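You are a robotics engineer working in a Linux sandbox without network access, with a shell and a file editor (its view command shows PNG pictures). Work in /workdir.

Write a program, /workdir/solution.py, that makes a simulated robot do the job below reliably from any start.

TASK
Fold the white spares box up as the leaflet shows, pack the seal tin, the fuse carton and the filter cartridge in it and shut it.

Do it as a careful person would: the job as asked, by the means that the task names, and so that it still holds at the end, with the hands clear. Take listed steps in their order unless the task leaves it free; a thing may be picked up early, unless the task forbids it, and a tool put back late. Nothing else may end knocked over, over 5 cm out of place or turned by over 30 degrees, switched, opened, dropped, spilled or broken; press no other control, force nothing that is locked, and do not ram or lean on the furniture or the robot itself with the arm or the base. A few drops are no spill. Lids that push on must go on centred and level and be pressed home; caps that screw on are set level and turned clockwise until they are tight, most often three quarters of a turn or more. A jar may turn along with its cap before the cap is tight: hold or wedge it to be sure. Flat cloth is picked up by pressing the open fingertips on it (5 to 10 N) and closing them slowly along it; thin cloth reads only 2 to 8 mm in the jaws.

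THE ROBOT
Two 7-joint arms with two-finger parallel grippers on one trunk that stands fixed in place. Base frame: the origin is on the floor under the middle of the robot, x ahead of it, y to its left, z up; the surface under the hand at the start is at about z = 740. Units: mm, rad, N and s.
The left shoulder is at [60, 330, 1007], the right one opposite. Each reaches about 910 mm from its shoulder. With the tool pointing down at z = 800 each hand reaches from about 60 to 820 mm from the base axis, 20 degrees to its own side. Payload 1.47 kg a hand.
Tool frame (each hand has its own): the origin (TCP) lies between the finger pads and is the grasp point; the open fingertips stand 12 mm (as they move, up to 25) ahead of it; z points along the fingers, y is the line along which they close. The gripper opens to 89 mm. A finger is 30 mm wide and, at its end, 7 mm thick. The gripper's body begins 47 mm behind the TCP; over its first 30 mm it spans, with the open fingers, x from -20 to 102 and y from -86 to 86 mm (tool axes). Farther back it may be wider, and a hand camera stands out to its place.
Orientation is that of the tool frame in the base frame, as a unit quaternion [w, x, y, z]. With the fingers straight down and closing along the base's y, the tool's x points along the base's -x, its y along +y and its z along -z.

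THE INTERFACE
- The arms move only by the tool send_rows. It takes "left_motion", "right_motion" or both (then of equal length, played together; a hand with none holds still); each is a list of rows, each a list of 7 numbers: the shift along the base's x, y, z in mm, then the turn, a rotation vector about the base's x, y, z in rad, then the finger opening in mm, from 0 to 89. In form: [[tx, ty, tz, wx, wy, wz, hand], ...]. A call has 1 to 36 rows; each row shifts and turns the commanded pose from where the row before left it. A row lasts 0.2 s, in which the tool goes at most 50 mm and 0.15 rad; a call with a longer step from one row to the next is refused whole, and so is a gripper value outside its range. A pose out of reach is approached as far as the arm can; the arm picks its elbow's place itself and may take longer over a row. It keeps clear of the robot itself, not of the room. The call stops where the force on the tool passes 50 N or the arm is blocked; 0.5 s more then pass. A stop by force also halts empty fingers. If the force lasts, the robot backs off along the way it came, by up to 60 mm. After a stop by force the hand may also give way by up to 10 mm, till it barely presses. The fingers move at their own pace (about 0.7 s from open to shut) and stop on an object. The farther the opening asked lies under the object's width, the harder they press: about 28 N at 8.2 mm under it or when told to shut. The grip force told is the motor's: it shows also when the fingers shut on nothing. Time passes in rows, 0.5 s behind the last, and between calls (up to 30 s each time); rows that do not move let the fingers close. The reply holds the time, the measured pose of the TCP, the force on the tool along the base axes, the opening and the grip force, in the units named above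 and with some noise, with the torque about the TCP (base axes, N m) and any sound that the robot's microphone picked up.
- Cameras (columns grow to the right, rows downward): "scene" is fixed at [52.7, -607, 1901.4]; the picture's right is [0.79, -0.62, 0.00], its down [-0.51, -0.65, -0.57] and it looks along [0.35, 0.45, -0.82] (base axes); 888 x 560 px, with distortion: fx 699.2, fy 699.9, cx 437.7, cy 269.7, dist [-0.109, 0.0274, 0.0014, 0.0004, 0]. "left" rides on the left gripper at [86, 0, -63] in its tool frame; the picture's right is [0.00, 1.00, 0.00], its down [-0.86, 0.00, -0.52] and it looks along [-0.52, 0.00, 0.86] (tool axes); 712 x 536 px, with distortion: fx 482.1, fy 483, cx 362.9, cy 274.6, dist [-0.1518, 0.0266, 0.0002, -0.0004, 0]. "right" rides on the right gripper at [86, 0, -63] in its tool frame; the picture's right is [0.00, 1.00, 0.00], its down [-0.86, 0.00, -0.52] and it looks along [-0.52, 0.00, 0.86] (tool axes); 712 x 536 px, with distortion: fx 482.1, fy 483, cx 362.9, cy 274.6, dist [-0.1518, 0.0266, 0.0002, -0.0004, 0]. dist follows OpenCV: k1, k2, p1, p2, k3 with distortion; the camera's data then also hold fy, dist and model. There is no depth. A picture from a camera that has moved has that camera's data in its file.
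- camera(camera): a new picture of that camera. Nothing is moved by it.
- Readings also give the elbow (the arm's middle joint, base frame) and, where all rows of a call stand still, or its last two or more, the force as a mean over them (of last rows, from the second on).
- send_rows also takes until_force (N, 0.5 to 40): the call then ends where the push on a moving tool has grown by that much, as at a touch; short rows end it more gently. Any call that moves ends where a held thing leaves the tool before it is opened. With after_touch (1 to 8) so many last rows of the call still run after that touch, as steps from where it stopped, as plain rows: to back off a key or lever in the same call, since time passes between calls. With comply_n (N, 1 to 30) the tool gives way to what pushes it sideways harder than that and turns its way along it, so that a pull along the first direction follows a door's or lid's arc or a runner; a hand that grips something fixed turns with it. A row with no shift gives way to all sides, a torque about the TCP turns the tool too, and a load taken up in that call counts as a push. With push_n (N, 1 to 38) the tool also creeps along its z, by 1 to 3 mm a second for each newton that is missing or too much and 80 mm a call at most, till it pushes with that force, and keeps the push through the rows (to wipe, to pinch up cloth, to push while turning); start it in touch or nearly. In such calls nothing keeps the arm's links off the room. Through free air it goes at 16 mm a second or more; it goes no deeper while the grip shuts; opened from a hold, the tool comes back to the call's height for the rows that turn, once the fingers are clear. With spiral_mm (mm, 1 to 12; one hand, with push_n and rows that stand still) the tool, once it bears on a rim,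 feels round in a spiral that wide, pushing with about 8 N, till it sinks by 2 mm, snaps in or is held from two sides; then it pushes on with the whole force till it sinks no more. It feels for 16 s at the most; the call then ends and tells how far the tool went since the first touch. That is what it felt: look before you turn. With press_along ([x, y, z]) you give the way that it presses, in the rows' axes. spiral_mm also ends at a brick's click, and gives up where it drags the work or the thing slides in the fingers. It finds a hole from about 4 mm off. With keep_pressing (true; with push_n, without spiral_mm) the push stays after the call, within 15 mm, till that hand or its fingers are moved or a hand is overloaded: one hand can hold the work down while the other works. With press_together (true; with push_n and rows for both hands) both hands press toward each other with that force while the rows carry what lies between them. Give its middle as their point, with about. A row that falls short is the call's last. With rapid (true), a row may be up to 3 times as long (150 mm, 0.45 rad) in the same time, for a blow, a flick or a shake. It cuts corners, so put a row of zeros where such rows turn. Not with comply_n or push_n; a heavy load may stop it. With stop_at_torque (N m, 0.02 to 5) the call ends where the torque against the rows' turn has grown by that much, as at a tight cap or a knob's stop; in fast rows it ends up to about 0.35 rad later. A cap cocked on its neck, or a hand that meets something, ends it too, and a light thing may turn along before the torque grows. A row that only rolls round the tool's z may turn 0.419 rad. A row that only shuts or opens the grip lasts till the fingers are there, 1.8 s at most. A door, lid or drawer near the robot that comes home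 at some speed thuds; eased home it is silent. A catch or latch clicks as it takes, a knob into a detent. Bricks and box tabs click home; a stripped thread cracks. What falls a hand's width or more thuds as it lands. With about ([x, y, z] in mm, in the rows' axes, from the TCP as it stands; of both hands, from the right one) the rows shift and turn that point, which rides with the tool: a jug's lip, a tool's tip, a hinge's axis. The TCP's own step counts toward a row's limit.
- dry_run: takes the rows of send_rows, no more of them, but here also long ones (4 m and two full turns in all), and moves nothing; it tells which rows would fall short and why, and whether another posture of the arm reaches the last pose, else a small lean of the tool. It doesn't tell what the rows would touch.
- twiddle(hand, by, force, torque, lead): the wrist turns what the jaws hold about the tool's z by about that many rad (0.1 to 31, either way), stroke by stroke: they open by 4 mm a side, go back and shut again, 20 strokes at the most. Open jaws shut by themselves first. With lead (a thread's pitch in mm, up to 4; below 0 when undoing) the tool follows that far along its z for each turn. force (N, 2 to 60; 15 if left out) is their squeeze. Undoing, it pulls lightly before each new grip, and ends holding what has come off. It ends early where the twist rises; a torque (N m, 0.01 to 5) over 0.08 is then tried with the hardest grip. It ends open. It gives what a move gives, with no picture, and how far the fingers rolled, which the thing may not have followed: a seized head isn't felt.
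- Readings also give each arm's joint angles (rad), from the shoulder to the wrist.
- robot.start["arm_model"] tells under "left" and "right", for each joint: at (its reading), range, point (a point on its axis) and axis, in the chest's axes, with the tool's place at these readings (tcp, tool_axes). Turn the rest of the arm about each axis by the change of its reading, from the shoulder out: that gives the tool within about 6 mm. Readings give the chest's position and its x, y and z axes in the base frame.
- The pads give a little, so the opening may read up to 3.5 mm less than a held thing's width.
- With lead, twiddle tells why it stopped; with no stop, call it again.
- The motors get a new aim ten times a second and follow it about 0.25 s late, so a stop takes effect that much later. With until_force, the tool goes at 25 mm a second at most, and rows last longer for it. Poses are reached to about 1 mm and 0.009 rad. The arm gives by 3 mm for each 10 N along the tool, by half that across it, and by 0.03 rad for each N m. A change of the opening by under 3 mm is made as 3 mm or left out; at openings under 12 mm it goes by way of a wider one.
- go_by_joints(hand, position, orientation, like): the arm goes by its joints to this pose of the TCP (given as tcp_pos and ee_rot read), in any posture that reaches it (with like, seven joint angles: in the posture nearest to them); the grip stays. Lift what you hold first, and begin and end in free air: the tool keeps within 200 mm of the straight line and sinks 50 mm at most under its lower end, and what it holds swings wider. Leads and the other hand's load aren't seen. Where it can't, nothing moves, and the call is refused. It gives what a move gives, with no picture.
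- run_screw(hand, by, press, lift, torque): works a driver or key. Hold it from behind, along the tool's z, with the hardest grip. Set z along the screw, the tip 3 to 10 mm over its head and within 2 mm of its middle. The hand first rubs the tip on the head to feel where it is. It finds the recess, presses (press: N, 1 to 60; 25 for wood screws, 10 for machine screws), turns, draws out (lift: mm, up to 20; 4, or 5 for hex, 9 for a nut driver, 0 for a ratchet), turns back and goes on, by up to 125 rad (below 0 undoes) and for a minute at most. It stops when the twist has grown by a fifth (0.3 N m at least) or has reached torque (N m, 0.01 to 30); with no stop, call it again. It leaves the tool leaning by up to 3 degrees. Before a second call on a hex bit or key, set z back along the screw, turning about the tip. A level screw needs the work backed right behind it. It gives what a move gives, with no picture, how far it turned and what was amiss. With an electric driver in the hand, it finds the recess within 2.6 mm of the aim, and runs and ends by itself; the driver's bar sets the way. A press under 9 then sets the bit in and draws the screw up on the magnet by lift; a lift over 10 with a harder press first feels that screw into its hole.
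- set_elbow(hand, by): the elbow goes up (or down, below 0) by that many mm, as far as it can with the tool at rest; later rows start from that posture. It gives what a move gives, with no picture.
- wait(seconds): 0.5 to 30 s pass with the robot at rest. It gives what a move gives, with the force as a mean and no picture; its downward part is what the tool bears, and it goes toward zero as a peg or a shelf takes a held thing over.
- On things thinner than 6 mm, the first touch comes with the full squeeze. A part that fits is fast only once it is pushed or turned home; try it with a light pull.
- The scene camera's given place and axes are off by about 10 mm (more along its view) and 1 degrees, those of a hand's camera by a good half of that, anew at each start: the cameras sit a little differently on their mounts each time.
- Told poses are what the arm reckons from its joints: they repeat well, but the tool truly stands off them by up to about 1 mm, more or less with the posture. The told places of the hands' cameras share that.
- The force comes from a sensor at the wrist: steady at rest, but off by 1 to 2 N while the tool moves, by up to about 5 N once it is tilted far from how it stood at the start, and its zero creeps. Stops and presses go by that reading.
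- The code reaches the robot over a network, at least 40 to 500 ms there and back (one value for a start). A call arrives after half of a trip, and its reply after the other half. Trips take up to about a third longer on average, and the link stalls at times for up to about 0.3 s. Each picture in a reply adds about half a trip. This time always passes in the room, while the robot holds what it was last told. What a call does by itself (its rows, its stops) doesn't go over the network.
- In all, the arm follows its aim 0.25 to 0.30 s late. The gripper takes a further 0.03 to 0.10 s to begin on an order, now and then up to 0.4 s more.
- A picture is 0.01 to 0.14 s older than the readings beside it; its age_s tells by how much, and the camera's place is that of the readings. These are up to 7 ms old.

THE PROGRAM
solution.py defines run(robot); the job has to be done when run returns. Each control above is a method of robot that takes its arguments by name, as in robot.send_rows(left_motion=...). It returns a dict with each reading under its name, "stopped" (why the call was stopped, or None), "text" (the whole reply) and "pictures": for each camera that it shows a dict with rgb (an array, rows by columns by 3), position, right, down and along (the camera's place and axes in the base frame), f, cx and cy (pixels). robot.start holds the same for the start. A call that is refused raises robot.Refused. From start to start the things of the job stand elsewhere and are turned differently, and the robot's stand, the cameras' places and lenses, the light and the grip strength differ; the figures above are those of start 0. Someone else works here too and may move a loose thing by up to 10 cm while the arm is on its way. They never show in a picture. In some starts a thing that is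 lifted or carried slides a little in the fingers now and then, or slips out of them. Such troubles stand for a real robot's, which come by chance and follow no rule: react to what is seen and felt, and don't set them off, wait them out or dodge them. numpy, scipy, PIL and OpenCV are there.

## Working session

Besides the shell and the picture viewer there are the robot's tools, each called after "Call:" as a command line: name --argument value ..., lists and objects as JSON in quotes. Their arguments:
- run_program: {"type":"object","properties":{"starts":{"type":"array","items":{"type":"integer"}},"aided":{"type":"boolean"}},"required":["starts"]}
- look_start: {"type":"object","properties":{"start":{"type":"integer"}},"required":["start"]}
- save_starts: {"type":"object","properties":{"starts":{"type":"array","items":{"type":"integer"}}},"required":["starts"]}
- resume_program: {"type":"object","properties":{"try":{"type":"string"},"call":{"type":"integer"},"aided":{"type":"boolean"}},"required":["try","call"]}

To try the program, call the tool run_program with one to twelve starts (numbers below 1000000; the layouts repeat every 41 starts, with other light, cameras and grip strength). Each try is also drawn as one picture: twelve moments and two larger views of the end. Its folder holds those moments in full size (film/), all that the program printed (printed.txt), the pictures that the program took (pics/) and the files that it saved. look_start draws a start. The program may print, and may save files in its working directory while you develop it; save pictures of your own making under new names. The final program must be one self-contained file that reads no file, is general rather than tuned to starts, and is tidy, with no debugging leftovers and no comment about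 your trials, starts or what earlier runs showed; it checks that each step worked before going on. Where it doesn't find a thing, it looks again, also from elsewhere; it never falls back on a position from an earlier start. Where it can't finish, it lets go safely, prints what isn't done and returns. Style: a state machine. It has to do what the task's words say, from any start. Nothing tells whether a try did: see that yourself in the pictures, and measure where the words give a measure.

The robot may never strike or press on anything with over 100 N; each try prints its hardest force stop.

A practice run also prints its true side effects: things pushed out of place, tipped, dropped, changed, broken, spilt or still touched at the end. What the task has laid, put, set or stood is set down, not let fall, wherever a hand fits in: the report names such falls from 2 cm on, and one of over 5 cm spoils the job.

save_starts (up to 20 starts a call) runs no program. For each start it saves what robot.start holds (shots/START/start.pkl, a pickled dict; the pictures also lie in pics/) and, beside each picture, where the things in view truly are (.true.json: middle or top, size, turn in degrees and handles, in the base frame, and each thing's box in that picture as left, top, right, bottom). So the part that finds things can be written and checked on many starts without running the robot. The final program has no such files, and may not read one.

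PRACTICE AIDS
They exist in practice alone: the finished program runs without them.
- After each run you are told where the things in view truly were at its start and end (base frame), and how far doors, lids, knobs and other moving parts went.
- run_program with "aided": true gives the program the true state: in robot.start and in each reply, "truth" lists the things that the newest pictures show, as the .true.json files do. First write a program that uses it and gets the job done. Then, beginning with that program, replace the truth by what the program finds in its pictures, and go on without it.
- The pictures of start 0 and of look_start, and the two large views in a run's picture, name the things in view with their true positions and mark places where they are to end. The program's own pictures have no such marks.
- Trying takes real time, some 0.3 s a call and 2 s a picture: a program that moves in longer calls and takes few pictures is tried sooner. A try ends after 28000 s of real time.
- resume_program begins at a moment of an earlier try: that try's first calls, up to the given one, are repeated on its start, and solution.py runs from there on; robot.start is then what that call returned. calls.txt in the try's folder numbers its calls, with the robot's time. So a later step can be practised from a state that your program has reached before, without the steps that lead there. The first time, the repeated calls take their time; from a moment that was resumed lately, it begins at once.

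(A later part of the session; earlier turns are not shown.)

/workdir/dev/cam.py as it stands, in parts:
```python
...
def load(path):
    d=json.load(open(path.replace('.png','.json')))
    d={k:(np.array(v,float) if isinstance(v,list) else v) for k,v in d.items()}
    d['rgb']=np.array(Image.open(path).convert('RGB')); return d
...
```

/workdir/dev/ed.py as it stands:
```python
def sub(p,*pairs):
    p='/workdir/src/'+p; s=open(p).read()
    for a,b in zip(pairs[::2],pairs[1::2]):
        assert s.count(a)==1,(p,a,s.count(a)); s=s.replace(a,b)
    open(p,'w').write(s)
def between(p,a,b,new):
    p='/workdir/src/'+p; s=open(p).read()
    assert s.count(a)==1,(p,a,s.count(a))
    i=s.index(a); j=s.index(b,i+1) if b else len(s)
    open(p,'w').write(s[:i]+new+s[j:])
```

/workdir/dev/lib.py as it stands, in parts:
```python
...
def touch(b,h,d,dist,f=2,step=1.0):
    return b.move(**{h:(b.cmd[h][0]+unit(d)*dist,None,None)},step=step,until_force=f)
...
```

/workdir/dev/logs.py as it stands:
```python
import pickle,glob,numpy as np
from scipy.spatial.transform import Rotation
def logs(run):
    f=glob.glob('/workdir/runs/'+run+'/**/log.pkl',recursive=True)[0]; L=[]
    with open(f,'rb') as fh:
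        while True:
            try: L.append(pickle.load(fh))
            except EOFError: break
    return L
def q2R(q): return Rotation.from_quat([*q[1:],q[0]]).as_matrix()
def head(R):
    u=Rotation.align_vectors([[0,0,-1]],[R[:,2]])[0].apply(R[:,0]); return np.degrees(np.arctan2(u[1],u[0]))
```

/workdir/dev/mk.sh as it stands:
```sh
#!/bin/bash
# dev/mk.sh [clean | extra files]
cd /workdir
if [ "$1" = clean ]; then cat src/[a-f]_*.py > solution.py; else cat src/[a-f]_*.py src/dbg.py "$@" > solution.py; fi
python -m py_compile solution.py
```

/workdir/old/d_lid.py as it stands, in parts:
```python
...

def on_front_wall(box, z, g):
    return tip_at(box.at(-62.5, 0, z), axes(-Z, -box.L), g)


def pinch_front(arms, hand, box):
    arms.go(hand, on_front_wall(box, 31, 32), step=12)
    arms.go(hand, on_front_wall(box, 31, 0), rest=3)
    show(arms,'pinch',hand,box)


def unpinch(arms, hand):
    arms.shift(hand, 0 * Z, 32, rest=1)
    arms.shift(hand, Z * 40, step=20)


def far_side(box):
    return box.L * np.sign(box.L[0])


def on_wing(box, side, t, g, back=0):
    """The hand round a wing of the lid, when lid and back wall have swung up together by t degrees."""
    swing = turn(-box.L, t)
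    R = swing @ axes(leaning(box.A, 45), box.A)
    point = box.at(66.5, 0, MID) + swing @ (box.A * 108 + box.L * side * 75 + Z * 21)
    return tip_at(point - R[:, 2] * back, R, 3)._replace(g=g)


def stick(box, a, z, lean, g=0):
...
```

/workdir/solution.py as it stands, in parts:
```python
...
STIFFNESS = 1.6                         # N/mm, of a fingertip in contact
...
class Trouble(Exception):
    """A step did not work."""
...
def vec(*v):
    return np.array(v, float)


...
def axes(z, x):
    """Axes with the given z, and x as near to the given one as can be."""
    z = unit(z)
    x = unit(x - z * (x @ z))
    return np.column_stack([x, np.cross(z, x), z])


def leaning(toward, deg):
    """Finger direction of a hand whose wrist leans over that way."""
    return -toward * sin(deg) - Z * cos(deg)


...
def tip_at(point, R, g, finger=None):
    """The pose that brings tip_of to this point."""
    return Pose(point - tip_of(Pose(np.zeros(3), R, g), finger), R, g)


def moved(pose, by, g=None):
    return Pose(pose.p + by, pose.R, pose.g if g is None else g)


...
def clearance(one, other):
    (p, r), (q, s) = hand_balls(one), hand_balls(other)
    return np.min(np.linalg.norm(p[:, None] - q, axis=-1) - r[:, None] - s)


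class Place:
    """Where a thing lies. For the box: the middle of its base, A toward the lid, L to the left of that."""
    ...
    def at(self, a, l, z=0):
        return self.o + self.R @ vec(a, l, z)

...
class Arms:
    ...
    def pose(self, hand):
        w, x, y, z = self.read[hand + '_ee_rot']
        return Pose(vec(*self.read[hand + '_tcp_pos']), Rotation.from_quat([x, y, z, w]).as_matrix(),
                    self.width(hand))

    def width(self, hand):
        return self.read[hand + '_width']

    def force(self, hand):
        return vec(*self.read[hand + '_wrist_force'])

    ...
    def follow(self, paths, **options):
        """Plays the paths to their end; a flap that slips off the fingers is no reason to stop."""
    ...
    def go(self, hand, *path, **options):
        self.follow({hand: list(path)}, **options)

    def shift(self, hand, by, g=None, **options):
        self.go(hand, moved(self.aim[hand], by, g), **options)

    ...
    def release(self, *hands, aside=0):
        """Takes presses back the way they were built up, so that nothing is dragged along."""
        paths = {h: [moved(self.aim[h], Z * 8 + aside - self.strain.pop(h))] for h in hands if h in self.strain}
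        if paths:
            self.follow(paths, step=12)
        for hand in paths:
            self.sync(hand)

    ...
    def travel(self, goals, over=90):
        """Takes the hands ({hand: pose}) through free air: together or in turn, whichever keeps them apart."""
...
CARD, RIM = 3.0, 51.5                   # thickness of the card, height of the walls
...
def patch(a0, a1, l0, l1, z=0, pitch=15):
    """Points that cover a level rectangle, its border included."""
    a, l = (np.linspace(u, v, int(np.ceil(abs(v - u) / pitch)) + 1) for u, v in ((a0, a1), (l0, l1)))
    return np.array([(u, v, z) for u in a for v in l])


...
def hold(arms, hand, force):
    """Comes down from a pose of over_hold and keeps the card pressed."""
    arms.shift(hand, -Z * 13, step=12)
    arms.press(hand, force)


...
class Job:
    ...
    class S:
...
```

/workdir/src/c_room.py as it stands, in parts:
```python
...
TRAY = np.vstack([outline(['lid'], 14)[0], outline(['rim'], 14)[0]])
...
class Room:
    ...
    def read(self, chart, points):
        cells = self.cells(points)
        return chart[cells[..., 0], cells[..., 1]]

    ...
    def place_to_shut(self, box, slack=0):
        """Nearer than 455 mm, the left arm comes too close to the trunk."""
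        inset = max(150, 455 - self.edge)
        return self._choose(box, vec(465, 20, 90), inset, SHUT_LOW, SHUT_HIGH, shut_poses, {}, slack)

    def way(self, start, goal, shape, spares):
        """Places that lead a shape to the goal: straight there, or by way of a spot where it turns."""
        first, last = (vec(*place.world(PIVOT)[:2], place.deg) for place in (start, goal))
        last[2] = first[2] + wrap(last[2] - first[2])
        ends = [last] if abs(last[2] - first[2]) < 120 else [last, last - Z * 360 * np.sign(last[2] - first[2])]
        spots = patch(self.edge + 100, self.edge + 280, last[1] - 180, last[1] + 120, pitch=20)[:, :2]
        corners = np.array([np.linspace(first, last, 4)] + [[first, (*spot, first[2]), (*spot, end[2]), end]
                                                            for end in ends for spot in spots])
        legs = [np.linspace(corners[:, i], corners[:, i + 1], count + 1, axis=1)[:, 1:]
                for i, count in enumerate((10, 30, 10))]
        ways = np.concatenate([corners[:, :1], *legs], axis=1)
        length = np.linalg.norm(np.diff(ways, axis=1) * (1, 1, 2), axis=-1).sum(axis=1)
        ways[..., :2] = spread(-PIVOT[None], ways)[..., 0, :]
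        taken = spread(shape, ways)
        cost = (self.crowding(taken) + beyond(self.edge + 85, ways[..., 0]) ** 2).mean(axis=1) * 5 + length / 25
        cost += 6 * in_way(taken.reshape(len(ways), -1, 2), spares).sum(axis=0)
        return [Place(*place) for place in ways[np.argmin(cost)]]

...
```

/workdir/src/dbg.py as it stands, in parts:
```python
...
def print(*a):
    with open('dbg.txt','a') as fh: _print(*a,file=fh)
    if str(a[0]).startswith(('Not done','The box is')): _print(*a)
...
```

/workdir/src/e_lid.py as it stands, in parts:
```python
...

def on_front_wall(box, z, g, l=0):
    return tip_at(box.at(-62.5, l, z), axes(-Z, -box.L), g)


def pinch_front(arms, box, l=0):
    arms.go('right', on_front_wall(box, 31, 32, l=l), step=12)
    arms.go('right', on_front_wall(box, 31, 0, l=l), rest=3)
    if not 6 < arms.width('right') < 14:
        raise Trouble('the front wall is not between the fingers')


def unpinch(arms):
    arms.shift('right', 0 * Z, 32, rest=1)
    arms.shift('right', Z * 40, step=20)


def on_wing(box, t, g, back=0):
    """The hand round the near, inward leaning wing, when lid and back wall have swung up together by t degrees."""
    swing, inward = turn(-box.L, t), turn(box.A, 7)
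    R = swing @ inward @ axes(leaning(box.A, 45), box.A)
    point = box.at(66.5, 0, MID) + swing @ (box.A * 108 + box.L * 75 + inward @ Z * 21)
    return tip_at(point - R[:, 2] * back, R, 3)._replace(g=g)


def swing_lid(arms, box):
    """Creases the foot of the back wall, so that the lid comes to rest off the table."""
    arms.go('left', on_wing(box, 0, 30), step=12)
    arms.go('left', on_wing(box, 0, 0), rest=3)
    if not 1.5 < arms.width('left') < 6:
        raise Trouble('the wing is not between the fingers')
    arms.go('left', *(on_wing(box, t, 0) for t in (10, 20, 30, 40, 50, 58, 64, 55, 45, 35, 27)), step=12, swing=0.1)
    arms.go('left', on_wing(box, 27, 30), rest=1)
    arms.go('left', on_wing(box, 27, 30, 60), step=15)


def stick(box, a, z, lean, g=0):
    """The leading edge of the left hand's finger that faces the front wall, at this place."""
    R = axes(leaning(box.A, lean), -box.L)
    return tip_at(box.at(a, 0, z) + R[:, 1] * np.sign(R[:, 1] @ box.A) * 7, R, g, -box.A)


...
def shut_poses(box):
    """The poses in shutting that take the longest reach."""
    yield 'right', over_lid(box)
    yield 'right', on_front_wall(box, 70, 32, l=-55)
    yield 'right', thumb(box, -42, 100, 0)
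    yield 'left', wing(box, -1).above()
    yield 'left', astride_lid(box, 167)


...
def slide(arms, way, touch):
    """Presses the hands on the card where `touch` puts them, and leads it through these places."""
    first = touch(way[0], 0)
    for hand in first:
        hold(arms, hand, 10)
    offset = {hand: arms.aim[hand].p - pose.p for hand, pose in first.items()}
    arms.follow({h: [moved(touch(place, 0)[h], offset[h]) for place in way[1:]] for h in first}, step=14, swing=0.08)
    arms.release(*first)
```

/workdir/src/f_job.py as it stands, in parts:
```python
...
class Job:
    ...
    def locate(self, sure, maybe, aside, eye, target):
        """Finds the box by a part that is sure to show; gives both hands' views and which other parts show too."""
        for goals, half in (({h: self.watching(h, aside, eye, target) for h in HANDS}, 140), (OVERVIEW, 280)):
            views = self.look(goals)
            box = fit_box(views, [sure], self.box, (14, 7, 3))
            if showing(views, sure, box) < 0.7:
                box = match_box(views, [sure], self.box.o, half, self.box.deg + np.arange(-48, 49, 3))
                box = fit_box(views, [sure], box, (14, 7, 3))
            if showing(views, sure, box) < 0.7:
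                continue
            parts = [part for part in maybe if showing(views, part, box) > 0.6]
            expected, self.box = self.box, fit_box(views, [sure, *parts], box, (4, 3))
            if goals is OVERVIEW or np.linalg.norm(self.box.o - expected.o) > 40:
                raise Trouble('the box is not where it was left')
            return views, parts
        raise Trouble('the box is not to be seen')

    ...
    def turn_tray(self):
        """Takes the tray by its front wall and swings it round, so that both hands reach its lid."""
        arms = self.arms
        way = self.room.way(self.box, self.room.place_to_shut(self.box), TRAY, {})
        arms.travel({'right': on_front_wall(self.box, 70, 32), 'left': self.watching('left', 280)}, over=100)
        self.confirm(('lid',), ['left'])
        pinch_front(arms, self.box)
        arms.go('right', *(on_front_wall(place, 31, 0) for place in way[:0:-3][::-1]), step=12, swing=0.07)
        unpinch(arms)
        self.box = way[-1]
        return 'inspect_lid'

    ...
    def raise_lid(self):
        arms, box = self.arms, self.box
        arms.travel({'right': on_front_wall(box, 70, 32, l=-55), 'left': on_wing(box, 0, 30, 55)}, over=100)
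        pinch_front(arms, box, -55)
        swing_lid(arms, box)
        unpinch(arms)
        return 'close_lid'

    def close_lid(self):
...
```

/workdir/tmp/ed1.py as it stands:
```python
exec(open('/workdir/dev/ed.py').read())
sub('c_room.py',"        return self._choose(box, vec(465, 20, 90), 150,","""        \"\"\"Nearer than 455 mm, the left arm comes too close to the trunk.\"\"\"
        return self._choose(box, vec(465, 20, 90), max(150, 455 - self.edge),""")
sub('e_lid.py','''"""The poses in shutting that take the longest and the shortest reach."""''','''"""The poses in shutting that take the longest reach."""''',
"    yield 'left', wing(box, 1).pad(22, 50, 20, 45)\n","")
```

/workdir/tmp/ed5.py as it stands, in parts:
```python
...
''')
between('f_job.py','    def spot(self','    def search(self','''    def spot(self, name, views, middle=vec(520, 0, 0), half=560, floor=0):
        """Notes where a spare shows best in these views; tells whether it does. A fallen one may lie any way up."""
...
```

```bash
cd /workdir; python dev/log.py 088_start29 14 80 | grep -E 'slide|hold.press|drag' | cut -c1-170; python - <<'E'
import sys,pickle; sys.path.insert(0,'/workdir/dev')
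for r in ('088_start29','088_start65','086_start17','088_start28'): print(r,pickle.load(open('runs/%s/room.pkl'%r,'rb'))[1])
from logs import *
for run in ('088_start29',):
  for n,name,kw,r in logs(run):
    if n<80 and r['stack'][-1]=='slide':
        print(n,len(kw['left_motion']),np.sum(kw['left_motion'],axis=0).round(2),np.sum(kw['right_motion'],axis=0).round(2),r['stopped'])
E
```

```text
14 t35 drag.travel |l 17,106,25 f=0,-0,0 w0.0 |r -18,-106,24 f=-0,0,-0 w0.0   | 
18 t38 hold.press |l 18,106,2 f=-5,4,14 w0.0   | @491,116,18
19 t40 hold.press |l 17,106,2 f=2,-2,7 w0.0   | @490,116,18
20 t41 hold.press |l 17,106,2 f=-0,0,10 w0.0   | 
22 t43 hold.press |r -17,-106,2 f=-6,-2,13 w0.0   | 
23 t45 hold.press |r -17,-106,2 f=2,1,7 w0.0   | 
24 t46 hold.press |r -17,-106,2 f=-1,0,12 w0.0   | 
25 t50 drag.slide |l 16,112,2 f=0,0,9 w0.0 |r -79,-83,2 f=4,-3,10 w0.0   | @472,119,10
26 t51 slide.release |l 16,112,11 f=0,0,0 w0.0 |r -83,-80,9 f=0,0,0 w0.0   | @470,119,9
32 t62 drag.travel |l 8,108,26 f=0,-0,0 w0.0 |r -9,-107,26 f=0,0,0 w0.0   | 
36 t65 hold.press |l 9,108,2 f=-5,2,14 w0.0   | 
37 t67 hold.press |l 9,108,2 f=3,0,7 w0.0   | 
38 t68 hold.press |l 9,108,2 f=-1,0,12 w0.0   | 
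40 t70 hold.press |r -8,-107,2 f=-4,-2,11 w0.0   | 
41 t72 hold.press |r -8,-107,2 f=1,1,7 w0.0   | 
42 t76 drag.slide |l 10,108,2 f=-3,-1,12 w0.0 |r -39,-103,2 f=4,-1,8 w0.0   | @469,119,9
43 t77 slide.release |l 10,109,11 f=0,-0,0 w0.0 |r -42,-101,11 f=0,0,0 w0.0   | @468,119,8
49 t87 drag.travel |l 8,108,25 f=0,0,0 w0.0 |r -9,-107,25 f=0,0,0 w0.0   | 
53 t90 hold.press |l 8,108,2 f=-6,2,15 w0.0   | 
54 t92 hold.press |l 8,108,2 f=3,-1,7 w0.0   | @467,119,8
55 t93 hold.press |l 8,108,2 f=0,-0,10 w0.0   | 
57 t95 hold.press |r -8,-108,2 f=-6,-4,14 w0.0   | 
58 t97 hold.press |r -8,-108,3 f=3,2,6 w0.0   | 
59 t98 hold.press |r -8,-108,2 f=-2,-1,12 w0.0   | 
60 t102 drag.slide |l 9,108,2 f=-3,-0,13 w0.0 |r -33,-104,3 f=5,-2,10 w0.0   | @466,119,8
61 t103 slide.release |l 10,109,11 f=0,-0,0 w0.0 |r -37,-103,10 f=-0,0,0 w0.0   | @465,119,7
67 t113 drag.travel |l 8,108,26 f=-0,0,-0 w0.0 |r -6,-106,25 f=0,1,0 w0.0   | 
71 t116 hold.press |l 8,107,2 f=-6,2,16 w0.0   | @466,119,7
72 t117 hold.press |l 7,107,3 f=3,-1,8 w0.0   | @465,120,7
73 t119 hold.press |l 7,107,2 f=-0,-0,12 w0.0   | 
75 t121 hold.press |r -5,-108,3 f=-4,-4,12 w0.0   | 
76 t122 hold.press |r -6,-108,3 f=3,2,7 w0.0   | 
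77 t124 hold.press |r -6,-108,3 f=-1,-1,11 w0.0   | 
78 t128 drag.slide |l 9,107,2 f=-3,2,13 w0.0 |r -26,-104,3 f=5,-1,10 w0.0   | @464,119,7
79 t129 slide.release |l 10,108,11 f=0,0,0 w0.0 |r -32,-104,10 f=-0,0,0 w0.0   | @463,119,6
088_start29 304.0
088_start65 308.0
086_start17 256.0
088_start28 356.0
25 17 [-2.09  4.41  0.    0.    0.01 -0.32  0.  ] [-70.54   4.41   0.    -0.     0.    -0.32   0.  ] None
42 17 [ 1.39  1.25  0.   -0.    0.01 -0.17  0.  ] [-3.421e+01  1.250e+00  0.000e+00 -1.000e-02  0.000e+00 -1.700e-01
  0.000e+00] None
60 17 [ 1.71  1.21  0.   -0.    0.01 -0.14  0.  ] [-2.965e+01  1.210e+00  0.000e+00 -0.000e+00  1.000e-02 -1.500e-01
  0.000e+00] None
78 17 [ 2.36  0.77  0.    0.    0.01 -0.13  0.  ] [-2.543e+01  7.700e-01  0.000e+00  0.000e+00  1.000e-02 -1.300e-01
  0.000e+00] None
```

```bash
cd /workdir; cp -r src old/src_088; python - <<'E'
exec(open('/workdir/dev/ed.py').read())
between('e_lid.py','def on_front_wall(', 'def on_wing(', '''def on_front_wall(box, z, g):
    return tip_at(box.at(-62.5, 0, z), axes(-Z, -box.L), g)


def on_far_side(box, z, g):
    """Gripped there, the tray cannot tip up when its lid is raised."""
    return tip_at(box.at(5, -81.5, z + 3), axes(leaning(-box.A, 20), -box.A), g)


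def pinch(arms, hand, pose, thickness):
    """Goes round a wall of the box with the fingers open, and grips it."""
    arms.go(hand, pose, step=12)
    arms.shift(hand, 0 * Z, 0, rest=3)
    still_pinched(arms, hand, thickness)


def still_pinched(arms, hand, thickness):
    if not thickness / 2 < arms.width(hand) < thickness + 4:
        raise Trouble('the card is not between the %s fingers' % hand)


def unpinch(arms, hand, away):
    arms.shift(hand, 0 * Z, 31, rest=1)
    arms.shift(hand, away, step=16)


''')
between('e_lid.py','def swing_lid(', 'def stick(', '''def swing_lid(arms, box):
    """Creases the foot of the back wall, so that the lid comes to rest off the table."""
    pinch(arms, 'left', on_wing(box, 0, 30), CARD)
    arms.go('left', *(on_wing(box, t, 0) for t in (10, 20, 30, 40, 50, 58, 64, 55, 45, 35, 27)), step=12, swing=0.1)
    still_pinched(arms, 'left', CARD)
    unpinch(arms, 'left', -arms.aim['left'].R[:, 2] * 60)


''')
sub('e_lid.py', "on_front_wall(box, 70, 32, l=-55)", "on_far_side(box, 70, 32)",
"""    first = touch(way[0], 0)
    for hand in first:
        hold(arms, hand, 10)
    offset = {hand: arms.aim[hand].p - pose.p for hand, pose in first.items()}
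    arms.follow({h: [moved(touch(place, 0)[h], offset[h]) for place in way[1:]] for h in first}, step=14, swing=0.08)
    arms.release(*first)
""", """    first = touch(way[0], 0)
    free = {hand: arms.force(hand) for hand in first}
    for hand in first:
        hold(arms, hand, 10)
    offset = {hand: arms.aim[hand].p - pose.p for hand, pose in first.items()}
    arms.follow({h: [moved(touch(place, 0)[h], offset[h]) for place in way[1:]] for h in first}, step=14, swing=0.08)
    lag = {hand: (free[hand] - arms.force(hand)) * vec(1, 1, 0) / STIFFNESS for hand in first}
    arms.follow({hand: [moved(arms.aim[hand], lag[hand])] for hand in first})
    arms.release(*first)
""")
sub('f_job.py', """        pinch_front(arms, self.box)
""", """        pinch(arms, 'right', on_front_wall(self.box, 31, 32), 10)
""", """        unpinch(arms)
        self.box = way[-1]""", """        unpinch(arms, 'right', Z * 40)
        self.box = way[-1]""",
"""        arms.travel({'right': on_front_wall(box, 70, 32, l=-55), 'left': on_wing(box, 0, 30, 55)}, over=100)
        pinch_front(arms, box, -55)
        swing_lid(arms, box)
        unpinch(arms)
        return 'close_lid'
""", """        arms.travel({'right': on_far_side(box, 70, 32), 'left': on_wing(box, 0, 30, 55)}, over=100)
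        pinch(arms, 'right', on_far_side(box, 31, 32), CARD)
        swing_lid(arms, box)
        self.folded['lid'] = True
        unpinch(arms, 'right', Z * 40)
        return 'inspect_lid'
""",
"""        box = self.box
        if 'lid' in parts and self.room.place_to_shut""", """        box = self.box
        if 'lid' in self.folded:
            return 'close_lid'
        if 'lid' in parts and self.room.place_to_shut""",
"self.room.way(self.box, self.room.place_to_shut(self.box), TRAY, {})", "self.room.way(self.box, self.room.place_to_shut(self.box), TRAY, {}, gripped=True)")
sub('c_room.py', '''    def way(self, start, goal, shape, spares):
        """Places that lead a shape to the goal: straight there, or by way of a spot where it turns."""
''', '''    def way(self, start, goal, shape, spares, gripped=False):
        """Places that lead a shape to the goal, by way of a spot where it turns.

        Only a gripped one may turn as it goes: a card that pivots on one fingertip slips under the other one.
        """
''', '''        spots = patch(self.edge + 100, self.edge + 280, last[1] - 180, last[1] + 120, pitch=20)[:, :2]
        corners = np.array([np.linspace(first, last, 4)] + [[first, (*spot, first[2]), (*spot, end[2]), end]
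                                                            for end in ends for spot in spots])
''', '''        spots = [first, last, *patch(self.edge + 100, self.edge + 280, last[1] - 180, last[1] + 120, pitch=20)]
        corners = [[first, (x, y, first[2]), (x, y, end[2]), end] for end in ends for x, y, _ in spots]
        corners = np.array(corners + [np.linspace(first, last, 4)] * gripped)
''')
E
dev/mk.sh; cat dev/rooms.py | head -30; python - <<'E'
import sys; sys.path.insert(0,'/workdir')
import solution as S, numpy as np
b=S.Place(500,-20,90)
for t in (0,30,50,64):
    print(t, S.clearance(S.on_wing(b,t,0), S.on_far_side(b,31,0)))
E
```

```text
exec(open('/workdir/dev/rv.py').read())
import os
def room_of(run):
    R=pickle.load(open('/workdir/runs/%s/room.pkl'%run,'rb'))
    r=Room.__new__(Room); r.level=grid(vec(560,0,TABLE),720,4); r.edge=R[1]
    r.open=np.unpackbits(R[0])[:361*361].reshape(361,361)>0
    sp={n:Place(*p) for n,p in R[2].items()}; r.measure(sp); return r,sp
if __name__=='__main__':
    ims=[]
    for run in ('073_start12','073_start1','073_start20'):
        r,sp=room_of(run); s=state(run,20); b=Place(*s['box'])
        f=r.place_to_fold(b,sp,12); g=r.place_to_shut(f); print(run,r.edge,numbers(b),numbers(f),numbers(g))
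        im=np.dstack([r.open*120+(r.to_tall<0)*100,r.open*120,r.open*120+(r.to_any<0)*100]).astype(np.uint8)
        for P,c in((f.world(FOLD_LOW),(0,255,0)),(g.world(SHUT_HIGH),(255,255,0))):
            C=r.cells(P); im[C[:,0],C[:,1]]=c
        ims.append(im[::-1,::-1][60:300])
    save(ims,3,1.4)
0 204.8844379481008
30 141.5265148104922
50 104.92510099344241
64 80.06256352552393
```

```bash
cd /workdir; python dev/res.py 088_start28 284 raise_lid
```

```text
(no output)
```

Call:
resume_program --try "088_start28" --call 284 --aided true

```text
start 28: the program ran to its end; ended at 611 s after 91 calls; force stops 0; side effects: dp worn0 was pushed out of place; dp worn1 was pushed out of place; picture: runs/089_start28/film.png
truly, at the start (base frame, mm): white spares box middle [569.0, 183.0, 741.0], turned -95.0 degrees; seal tin middle [451.0, -93.0, 750.0], turned 156.0 degrees; white spares box inside top [570.0, 183.0, 743.0], turned -95.0 degrees; fuse carton middle [642.0, -60.0, 750.0], turned 148.0 degrees; filter cartridge middle [610.0, -160.0, 750.0], turned -14.0 degrees; white spares box wall top middle [448.0, 193.0, 741.0], turned to -0.0 degrees (shut 90.0, open 0.0); white spares box inner wall middle [419.0, 196.0, 741.0], turned to -0.0 degrees (shut 90.0, open 0.0); white spares box front wall middle [477.0, 191.0, 741.0], turned to -0.0 degrees (shut 90.0, open 0.0); white spares box right front ear middle [467.0, 84.0, 741.0], turned to -0.0 degrees (shut 90.0, open 0.0); white spares box left front ear middle [485.0, 298.0, 741.0], turned to -0.0 degrees (shut 90.0, open 0.0); white spares box right side middle [560.0, 76.0, 741.0], turned to -0.0 degrees (shut 90.0, open 0.0); box leaflet middle [839.0, -216.0, 873.0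], turned -85.0 degrees; white spares box left side middle [578.0, 290.0, 741.0], turned to -0.0 degrees (shut 90.0, open 0.0); white spares box back wall middle [661.0, 175.0, 741.0], turned to -0.0 degrees (shut 90.0, open 0.0); white spares box right back ear middle [651.0, 69.0, 741.0], turned to 0.0 degrees (shut 90.0, open 0.0); worn seal middle [522.0, 388.0, 745.0], turned 90.0 degrees
truly, at the end (base frame, mm): white spares box middle [507.0, 74.0, 741.0], turned 2.0 degrees; seal tin middle [470.0, 59.0, 753.0], turned -113.0 degrees; white spares box inside top [507.0, 76.0, 743.0], turned 2.0 degrees; fuse carton middle [503.0, 109.0, 753.0], turned -176.0 degrees; filter cartridge middle [541.0, 74.0, 753.0], turned 88.0 degrees; knurled piston nut middle [592.0, 513.0, 872.0], turned -90.0 degrees; follower plate middle [592.0, 513.0, 858.0], turned 90.0 degrees; new seal middle [592.0, 513.0, 847.0], turned 90.0 degrees; grease tub middle [332.0, -520.0, 764.0], turned -90.0 degrees; guide ring middle [592.0, 513.0, 834.0], turned 90.0 degrees; new seal middle [592.0, 513.0, 820.0], turned 90.0 degrees; worn seal middle [492.0, 401.0, 745.0], turned 59.0 degrees; white spares box lid flap middle [499.0, 335.0, 742.0], turned to 0.0 degrees (shut 90.0, open 0.0); white spares box left lid wing middle [405.0, 253.0, 742.0], turned to 0.0 degrees (shut 90.0, open 0.0); oil bottle middle [332.0, -668.0, 785.0], turned -90.0 degrees; white spares box lid middle [501.0, 253.0, 741.0], turned to -0.0 degrees (shut 90.0, open 0.0)
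truly, parts that move: white spares box wall top turns from 90 (shut) to 0 (open) degrees: -0 at the start, -0 to 70.2 on the way, 30.1 at the end; white spares box inner wall turns from 90 (shut) to 0 (open) degrees: -0 at the start, -0 to 126.6 on the way, 59.7 at the end; white spares box front wall turns from 90 (shut) to 0 (open) degrees: -0 at the start, -0.1 to 90.6 on the way, 12.6 at the end; white spares box right front ear turns from 90 (shut) to 0 (open) degrees: -0 at the start, -20.3 to 156.3 on the way, 36.8 at the end; white spares box left front ear turns from 90 (shut) to 0 (open) degrees: -0 at the start, -26 to 153.4 on the way, 75.9 at the end; white spares box right side turns from 90 (shut) to 0 (open) degrees: -0 at the start, -0.1 to 144.5 on the way, 75.9 at the end; white spares box left side turns from 90 (shut) to 0 (open) degrees: -0 at the start, -0 to 146.5 on the way, 77 at the end; white spares box back wall turns from 90 (shut) to 0 (open) degrees: -0 at the start, -0.5 to 0.6 on the way, 0 at the end
Not done: shutting the lid.
```

```bash
cd /workdir; cut -c1-170 runs/089_start28/dbg.txt | head -20; sed -n '120,128p;282,288p' runs/088_start28/calls.txt | cut -c1-150; sed -n '120,128p;282,288p' runs/089_start28/calls.txt | cut -c1-150
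```

```text
raise_lid #5 t520  IW=60 LBE=70 RBE=63 RFE=13 RS=87 WT=30 @507,74,92
Trouble in raise_lid: the card is not between the left fingers
inspect_lid #21 t540 err 3,-52,-2.2 FW=13 LFE=76 LS=77 RFE=37 RS=76
Trouble in inspect_lid: the box is not to be seen
inspect_lid #36 t555 err 3,-52,-2.2 
Trouble in inspect_lid: the box is not to be seen
inspect_lid #51 t570 err 3,-52,-2.2 
Trouble in inspect_lid: the box is not to be seen
inspect_lid #66 t585 err 3,-52,-2.2 
Trouble in inspect_lid: the box is not to be seen
inspect_lid #81 t600 err 3,-52,-2.2 
Trouble in inspect_lid: the box is not to be seen
Giving up at inspect_lid.
Not done: shutting the lid.
120 212.2 s send_rows
121 213.2 s send_rows
122 214.2 s send_rows
123 218.9 s send_rows
124 220.5 s send_rows
125 221.3 s send_rows
126 224.7 s send_rows
127 229.1 s go_by_joints
128 234.3 s go_by_joints
282 508.4 s go_by_joints
283 508.4 s camera
284 508.5 s camera
285 513.0 s send_rows
286 514.3 s send_rows
287 516.1 s send_rows
288 517.7 s send_rows
120 212.2 s send_rows
121 213.2 s send_rows
122 214.2 s send_rows
123 218.9 s send_rows
124 220.4 s send_rows
125 221.2 s send_rows
126 224.6 s send_rows
127 229.0 s go_by_joints
128 232.9 s go_by_joints
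282 508.9 s go_by_joints
283 509.0 s camera
284 509.1 s camera
285 513.5 s send_rows
286 514.9 s send_rows
287 516.7 s send_rows
288 518.2 s send_rows
```

View /workdir/runs/089_start28/film.png

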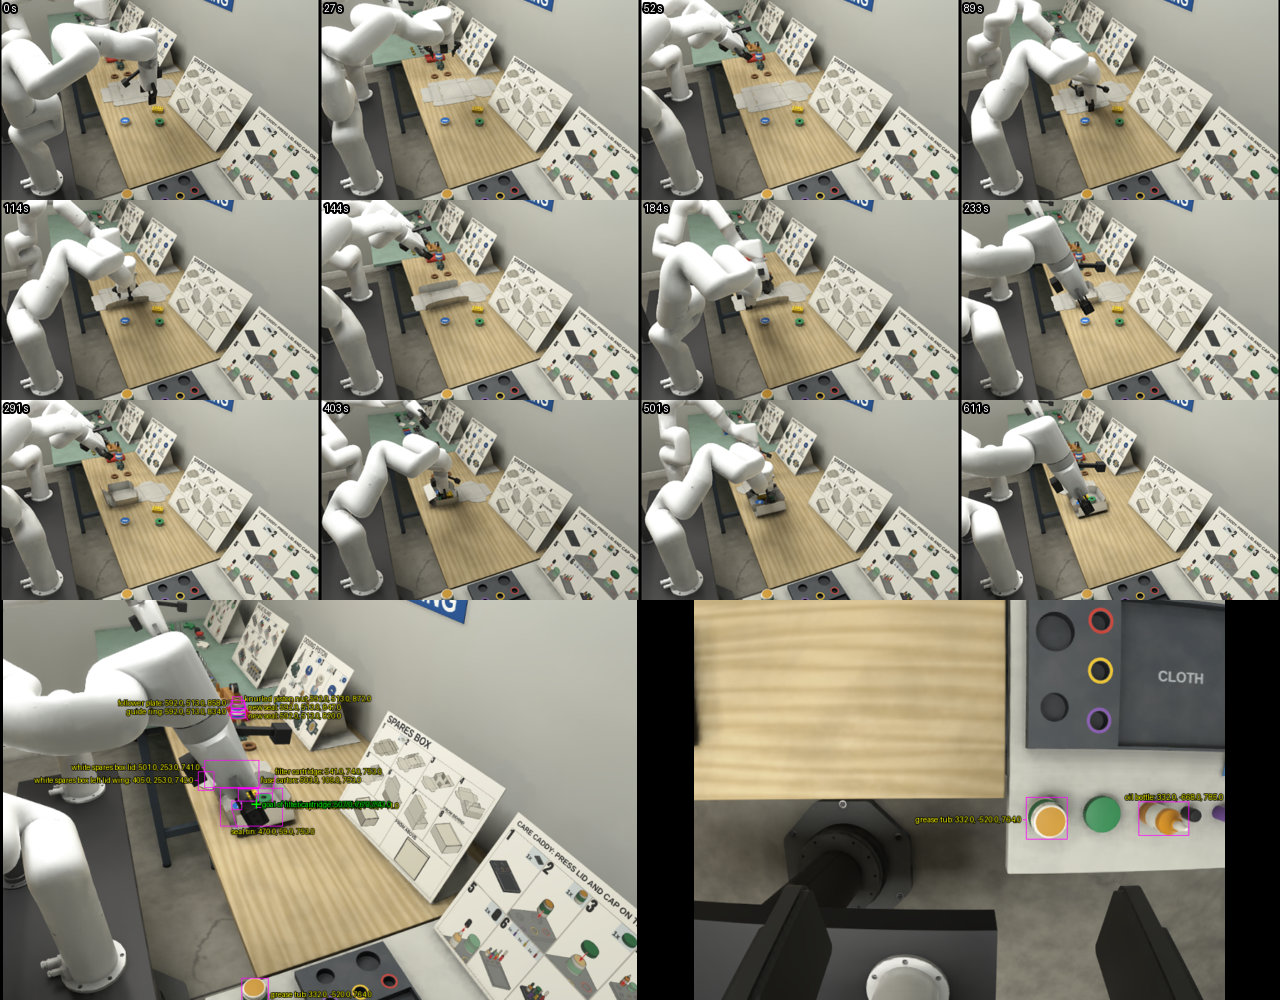

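```bash
cd /workdir; dev/mk.sh; python - <<'E'
import sys; sys.path.insert(0,'/workdir/dev')
from logs import *
for n,name,kw,r in logs('088_start28'):
    if 120<=n<=133: print(n,name,r['stack'][-3:],np.round(r.get('left_joint angles',0),2),np.round(r.get('right_joint angles',0),2),np.round(r.get('left_tcp_pos',0)),np.round(r.get('right_tcp_pos',0)))
E
```

```text
120 send_rows ['fold_ears', 'straighten'] [ 2.52 -0.55 -2.29  2.3   0.07  0.4   1.65] [-0.32  0.69  1.01  1.97 -0.48  0.62  0.9 ] [511. 155. 768.] [510.  33. 838.]
121 send_rows ['look', 'travel', 'release'] [ 2.51 -0.54 -2.28  2.3   0.08  0.43  1.65] [-0.32  0.7   1.01  1.97 -0.48  0.62  0.9 ] [508. 156. 772.] [510.  33. 838.]
122 send_rows ['look', 'travel', 'release'] [ 2.49 -0.5  -2.24  2.28  0.09  0.47  1.66] [-0.32  0.7   1.01  1.97 -0.48  0.62  0.9 ] [516. 154. 792.] [510.  33. 838.]
123 send_rows ['locate', 'look', 'travel'] [ 2.67  1.12 -2.58  2.7   1.    0.84 -0.34] [-1.46  0.38  2.48  2.24 -1.09  0.83  1.73] [ 422.  230. 1089.] [ 422.   37. 1088.]
124 send_rows ['back_off', 'let_go', 'shift'] [ 2.67  1.12 -2.58  2.7   1.    0.84 -0.34] [-1.46  0.38  2.48  2.24 -1.09  0.83  1.73] [ 422.  229. 1089.] [ 422.   37. 1088.]
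125 send_rows ['back_off', 'let_go', 'shift'] [ 2.67  1.12 -2.58  2.7   1.    0.84 -0.34] [-1.46  0.38  2.48  2.24 -1.09  0.83  1.73] [ 422.  229. 1089.] [ 422.   37. 1088.]
126 send_rows ['back_off', 'travel'] [ 2.32  0.85 -2.87  2.39  0.43  1.29 -0.66] [-1.95  1.39  2.54  2.31 -0.92  1.78  0.62] [ 372.  420. 1111.] [ 371. -421. 1110.]
127 go_by_joints ['back_off', 'settle'] [ 0.16 -0.87 -0.33  2.4  -0.22  1.22 -0.07] [-1.95  1.39  2.54  2.31 -0.92  1.78  0.62] [ 372.  420. 1110.] [ 371. -420. 1110.]
128 go_by_joints ['back_off', 'settle'] [ 0.16 -0.87 -0.33  2.4  -0.22  1.22 -0.06] [ 0.15 -0.87 -0.32  2.4  -0.22  1.22 -0.07] [ 372.  420. 1110.] [ 372. -420. 1110.]
129 send_rows ['locate', 'look', 'travel'] [ 0.26 -0.94  0.01  2.78  0.01  0.51  0.38] [-0.05 -0.48  0.85  2.32 -0.13  0.47  1.09] [ 421.  229. 1088.] [ 422.   37. 1088.]
130 go_by_joints ['locate', 'look', 'settle'] [ 0.63 -0.98 -0.32  2.75 -0.56  0.59  0.78] [-0.04 -0.48  0.85  2.32 -0.13  0.47  1.09] [ 422.  230. 1089.] [ 422.   36. 1089.]
131 go_by_joints ['locate', 'look', 'settle'] [ 0.62 -0.98 -0.32  2.75 -0.56  0.59  0.78] [-0.04 -0.48  0.85  2.32 -0.13  0.47  1.09] [ 421.  229. 1089.] [ 422.   36. 1089.]
132 camera ['locate', 'look', 'view'] 0 0 0 0
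133 camera ['locate', 'look', 'view'] 0 0 0 0
```

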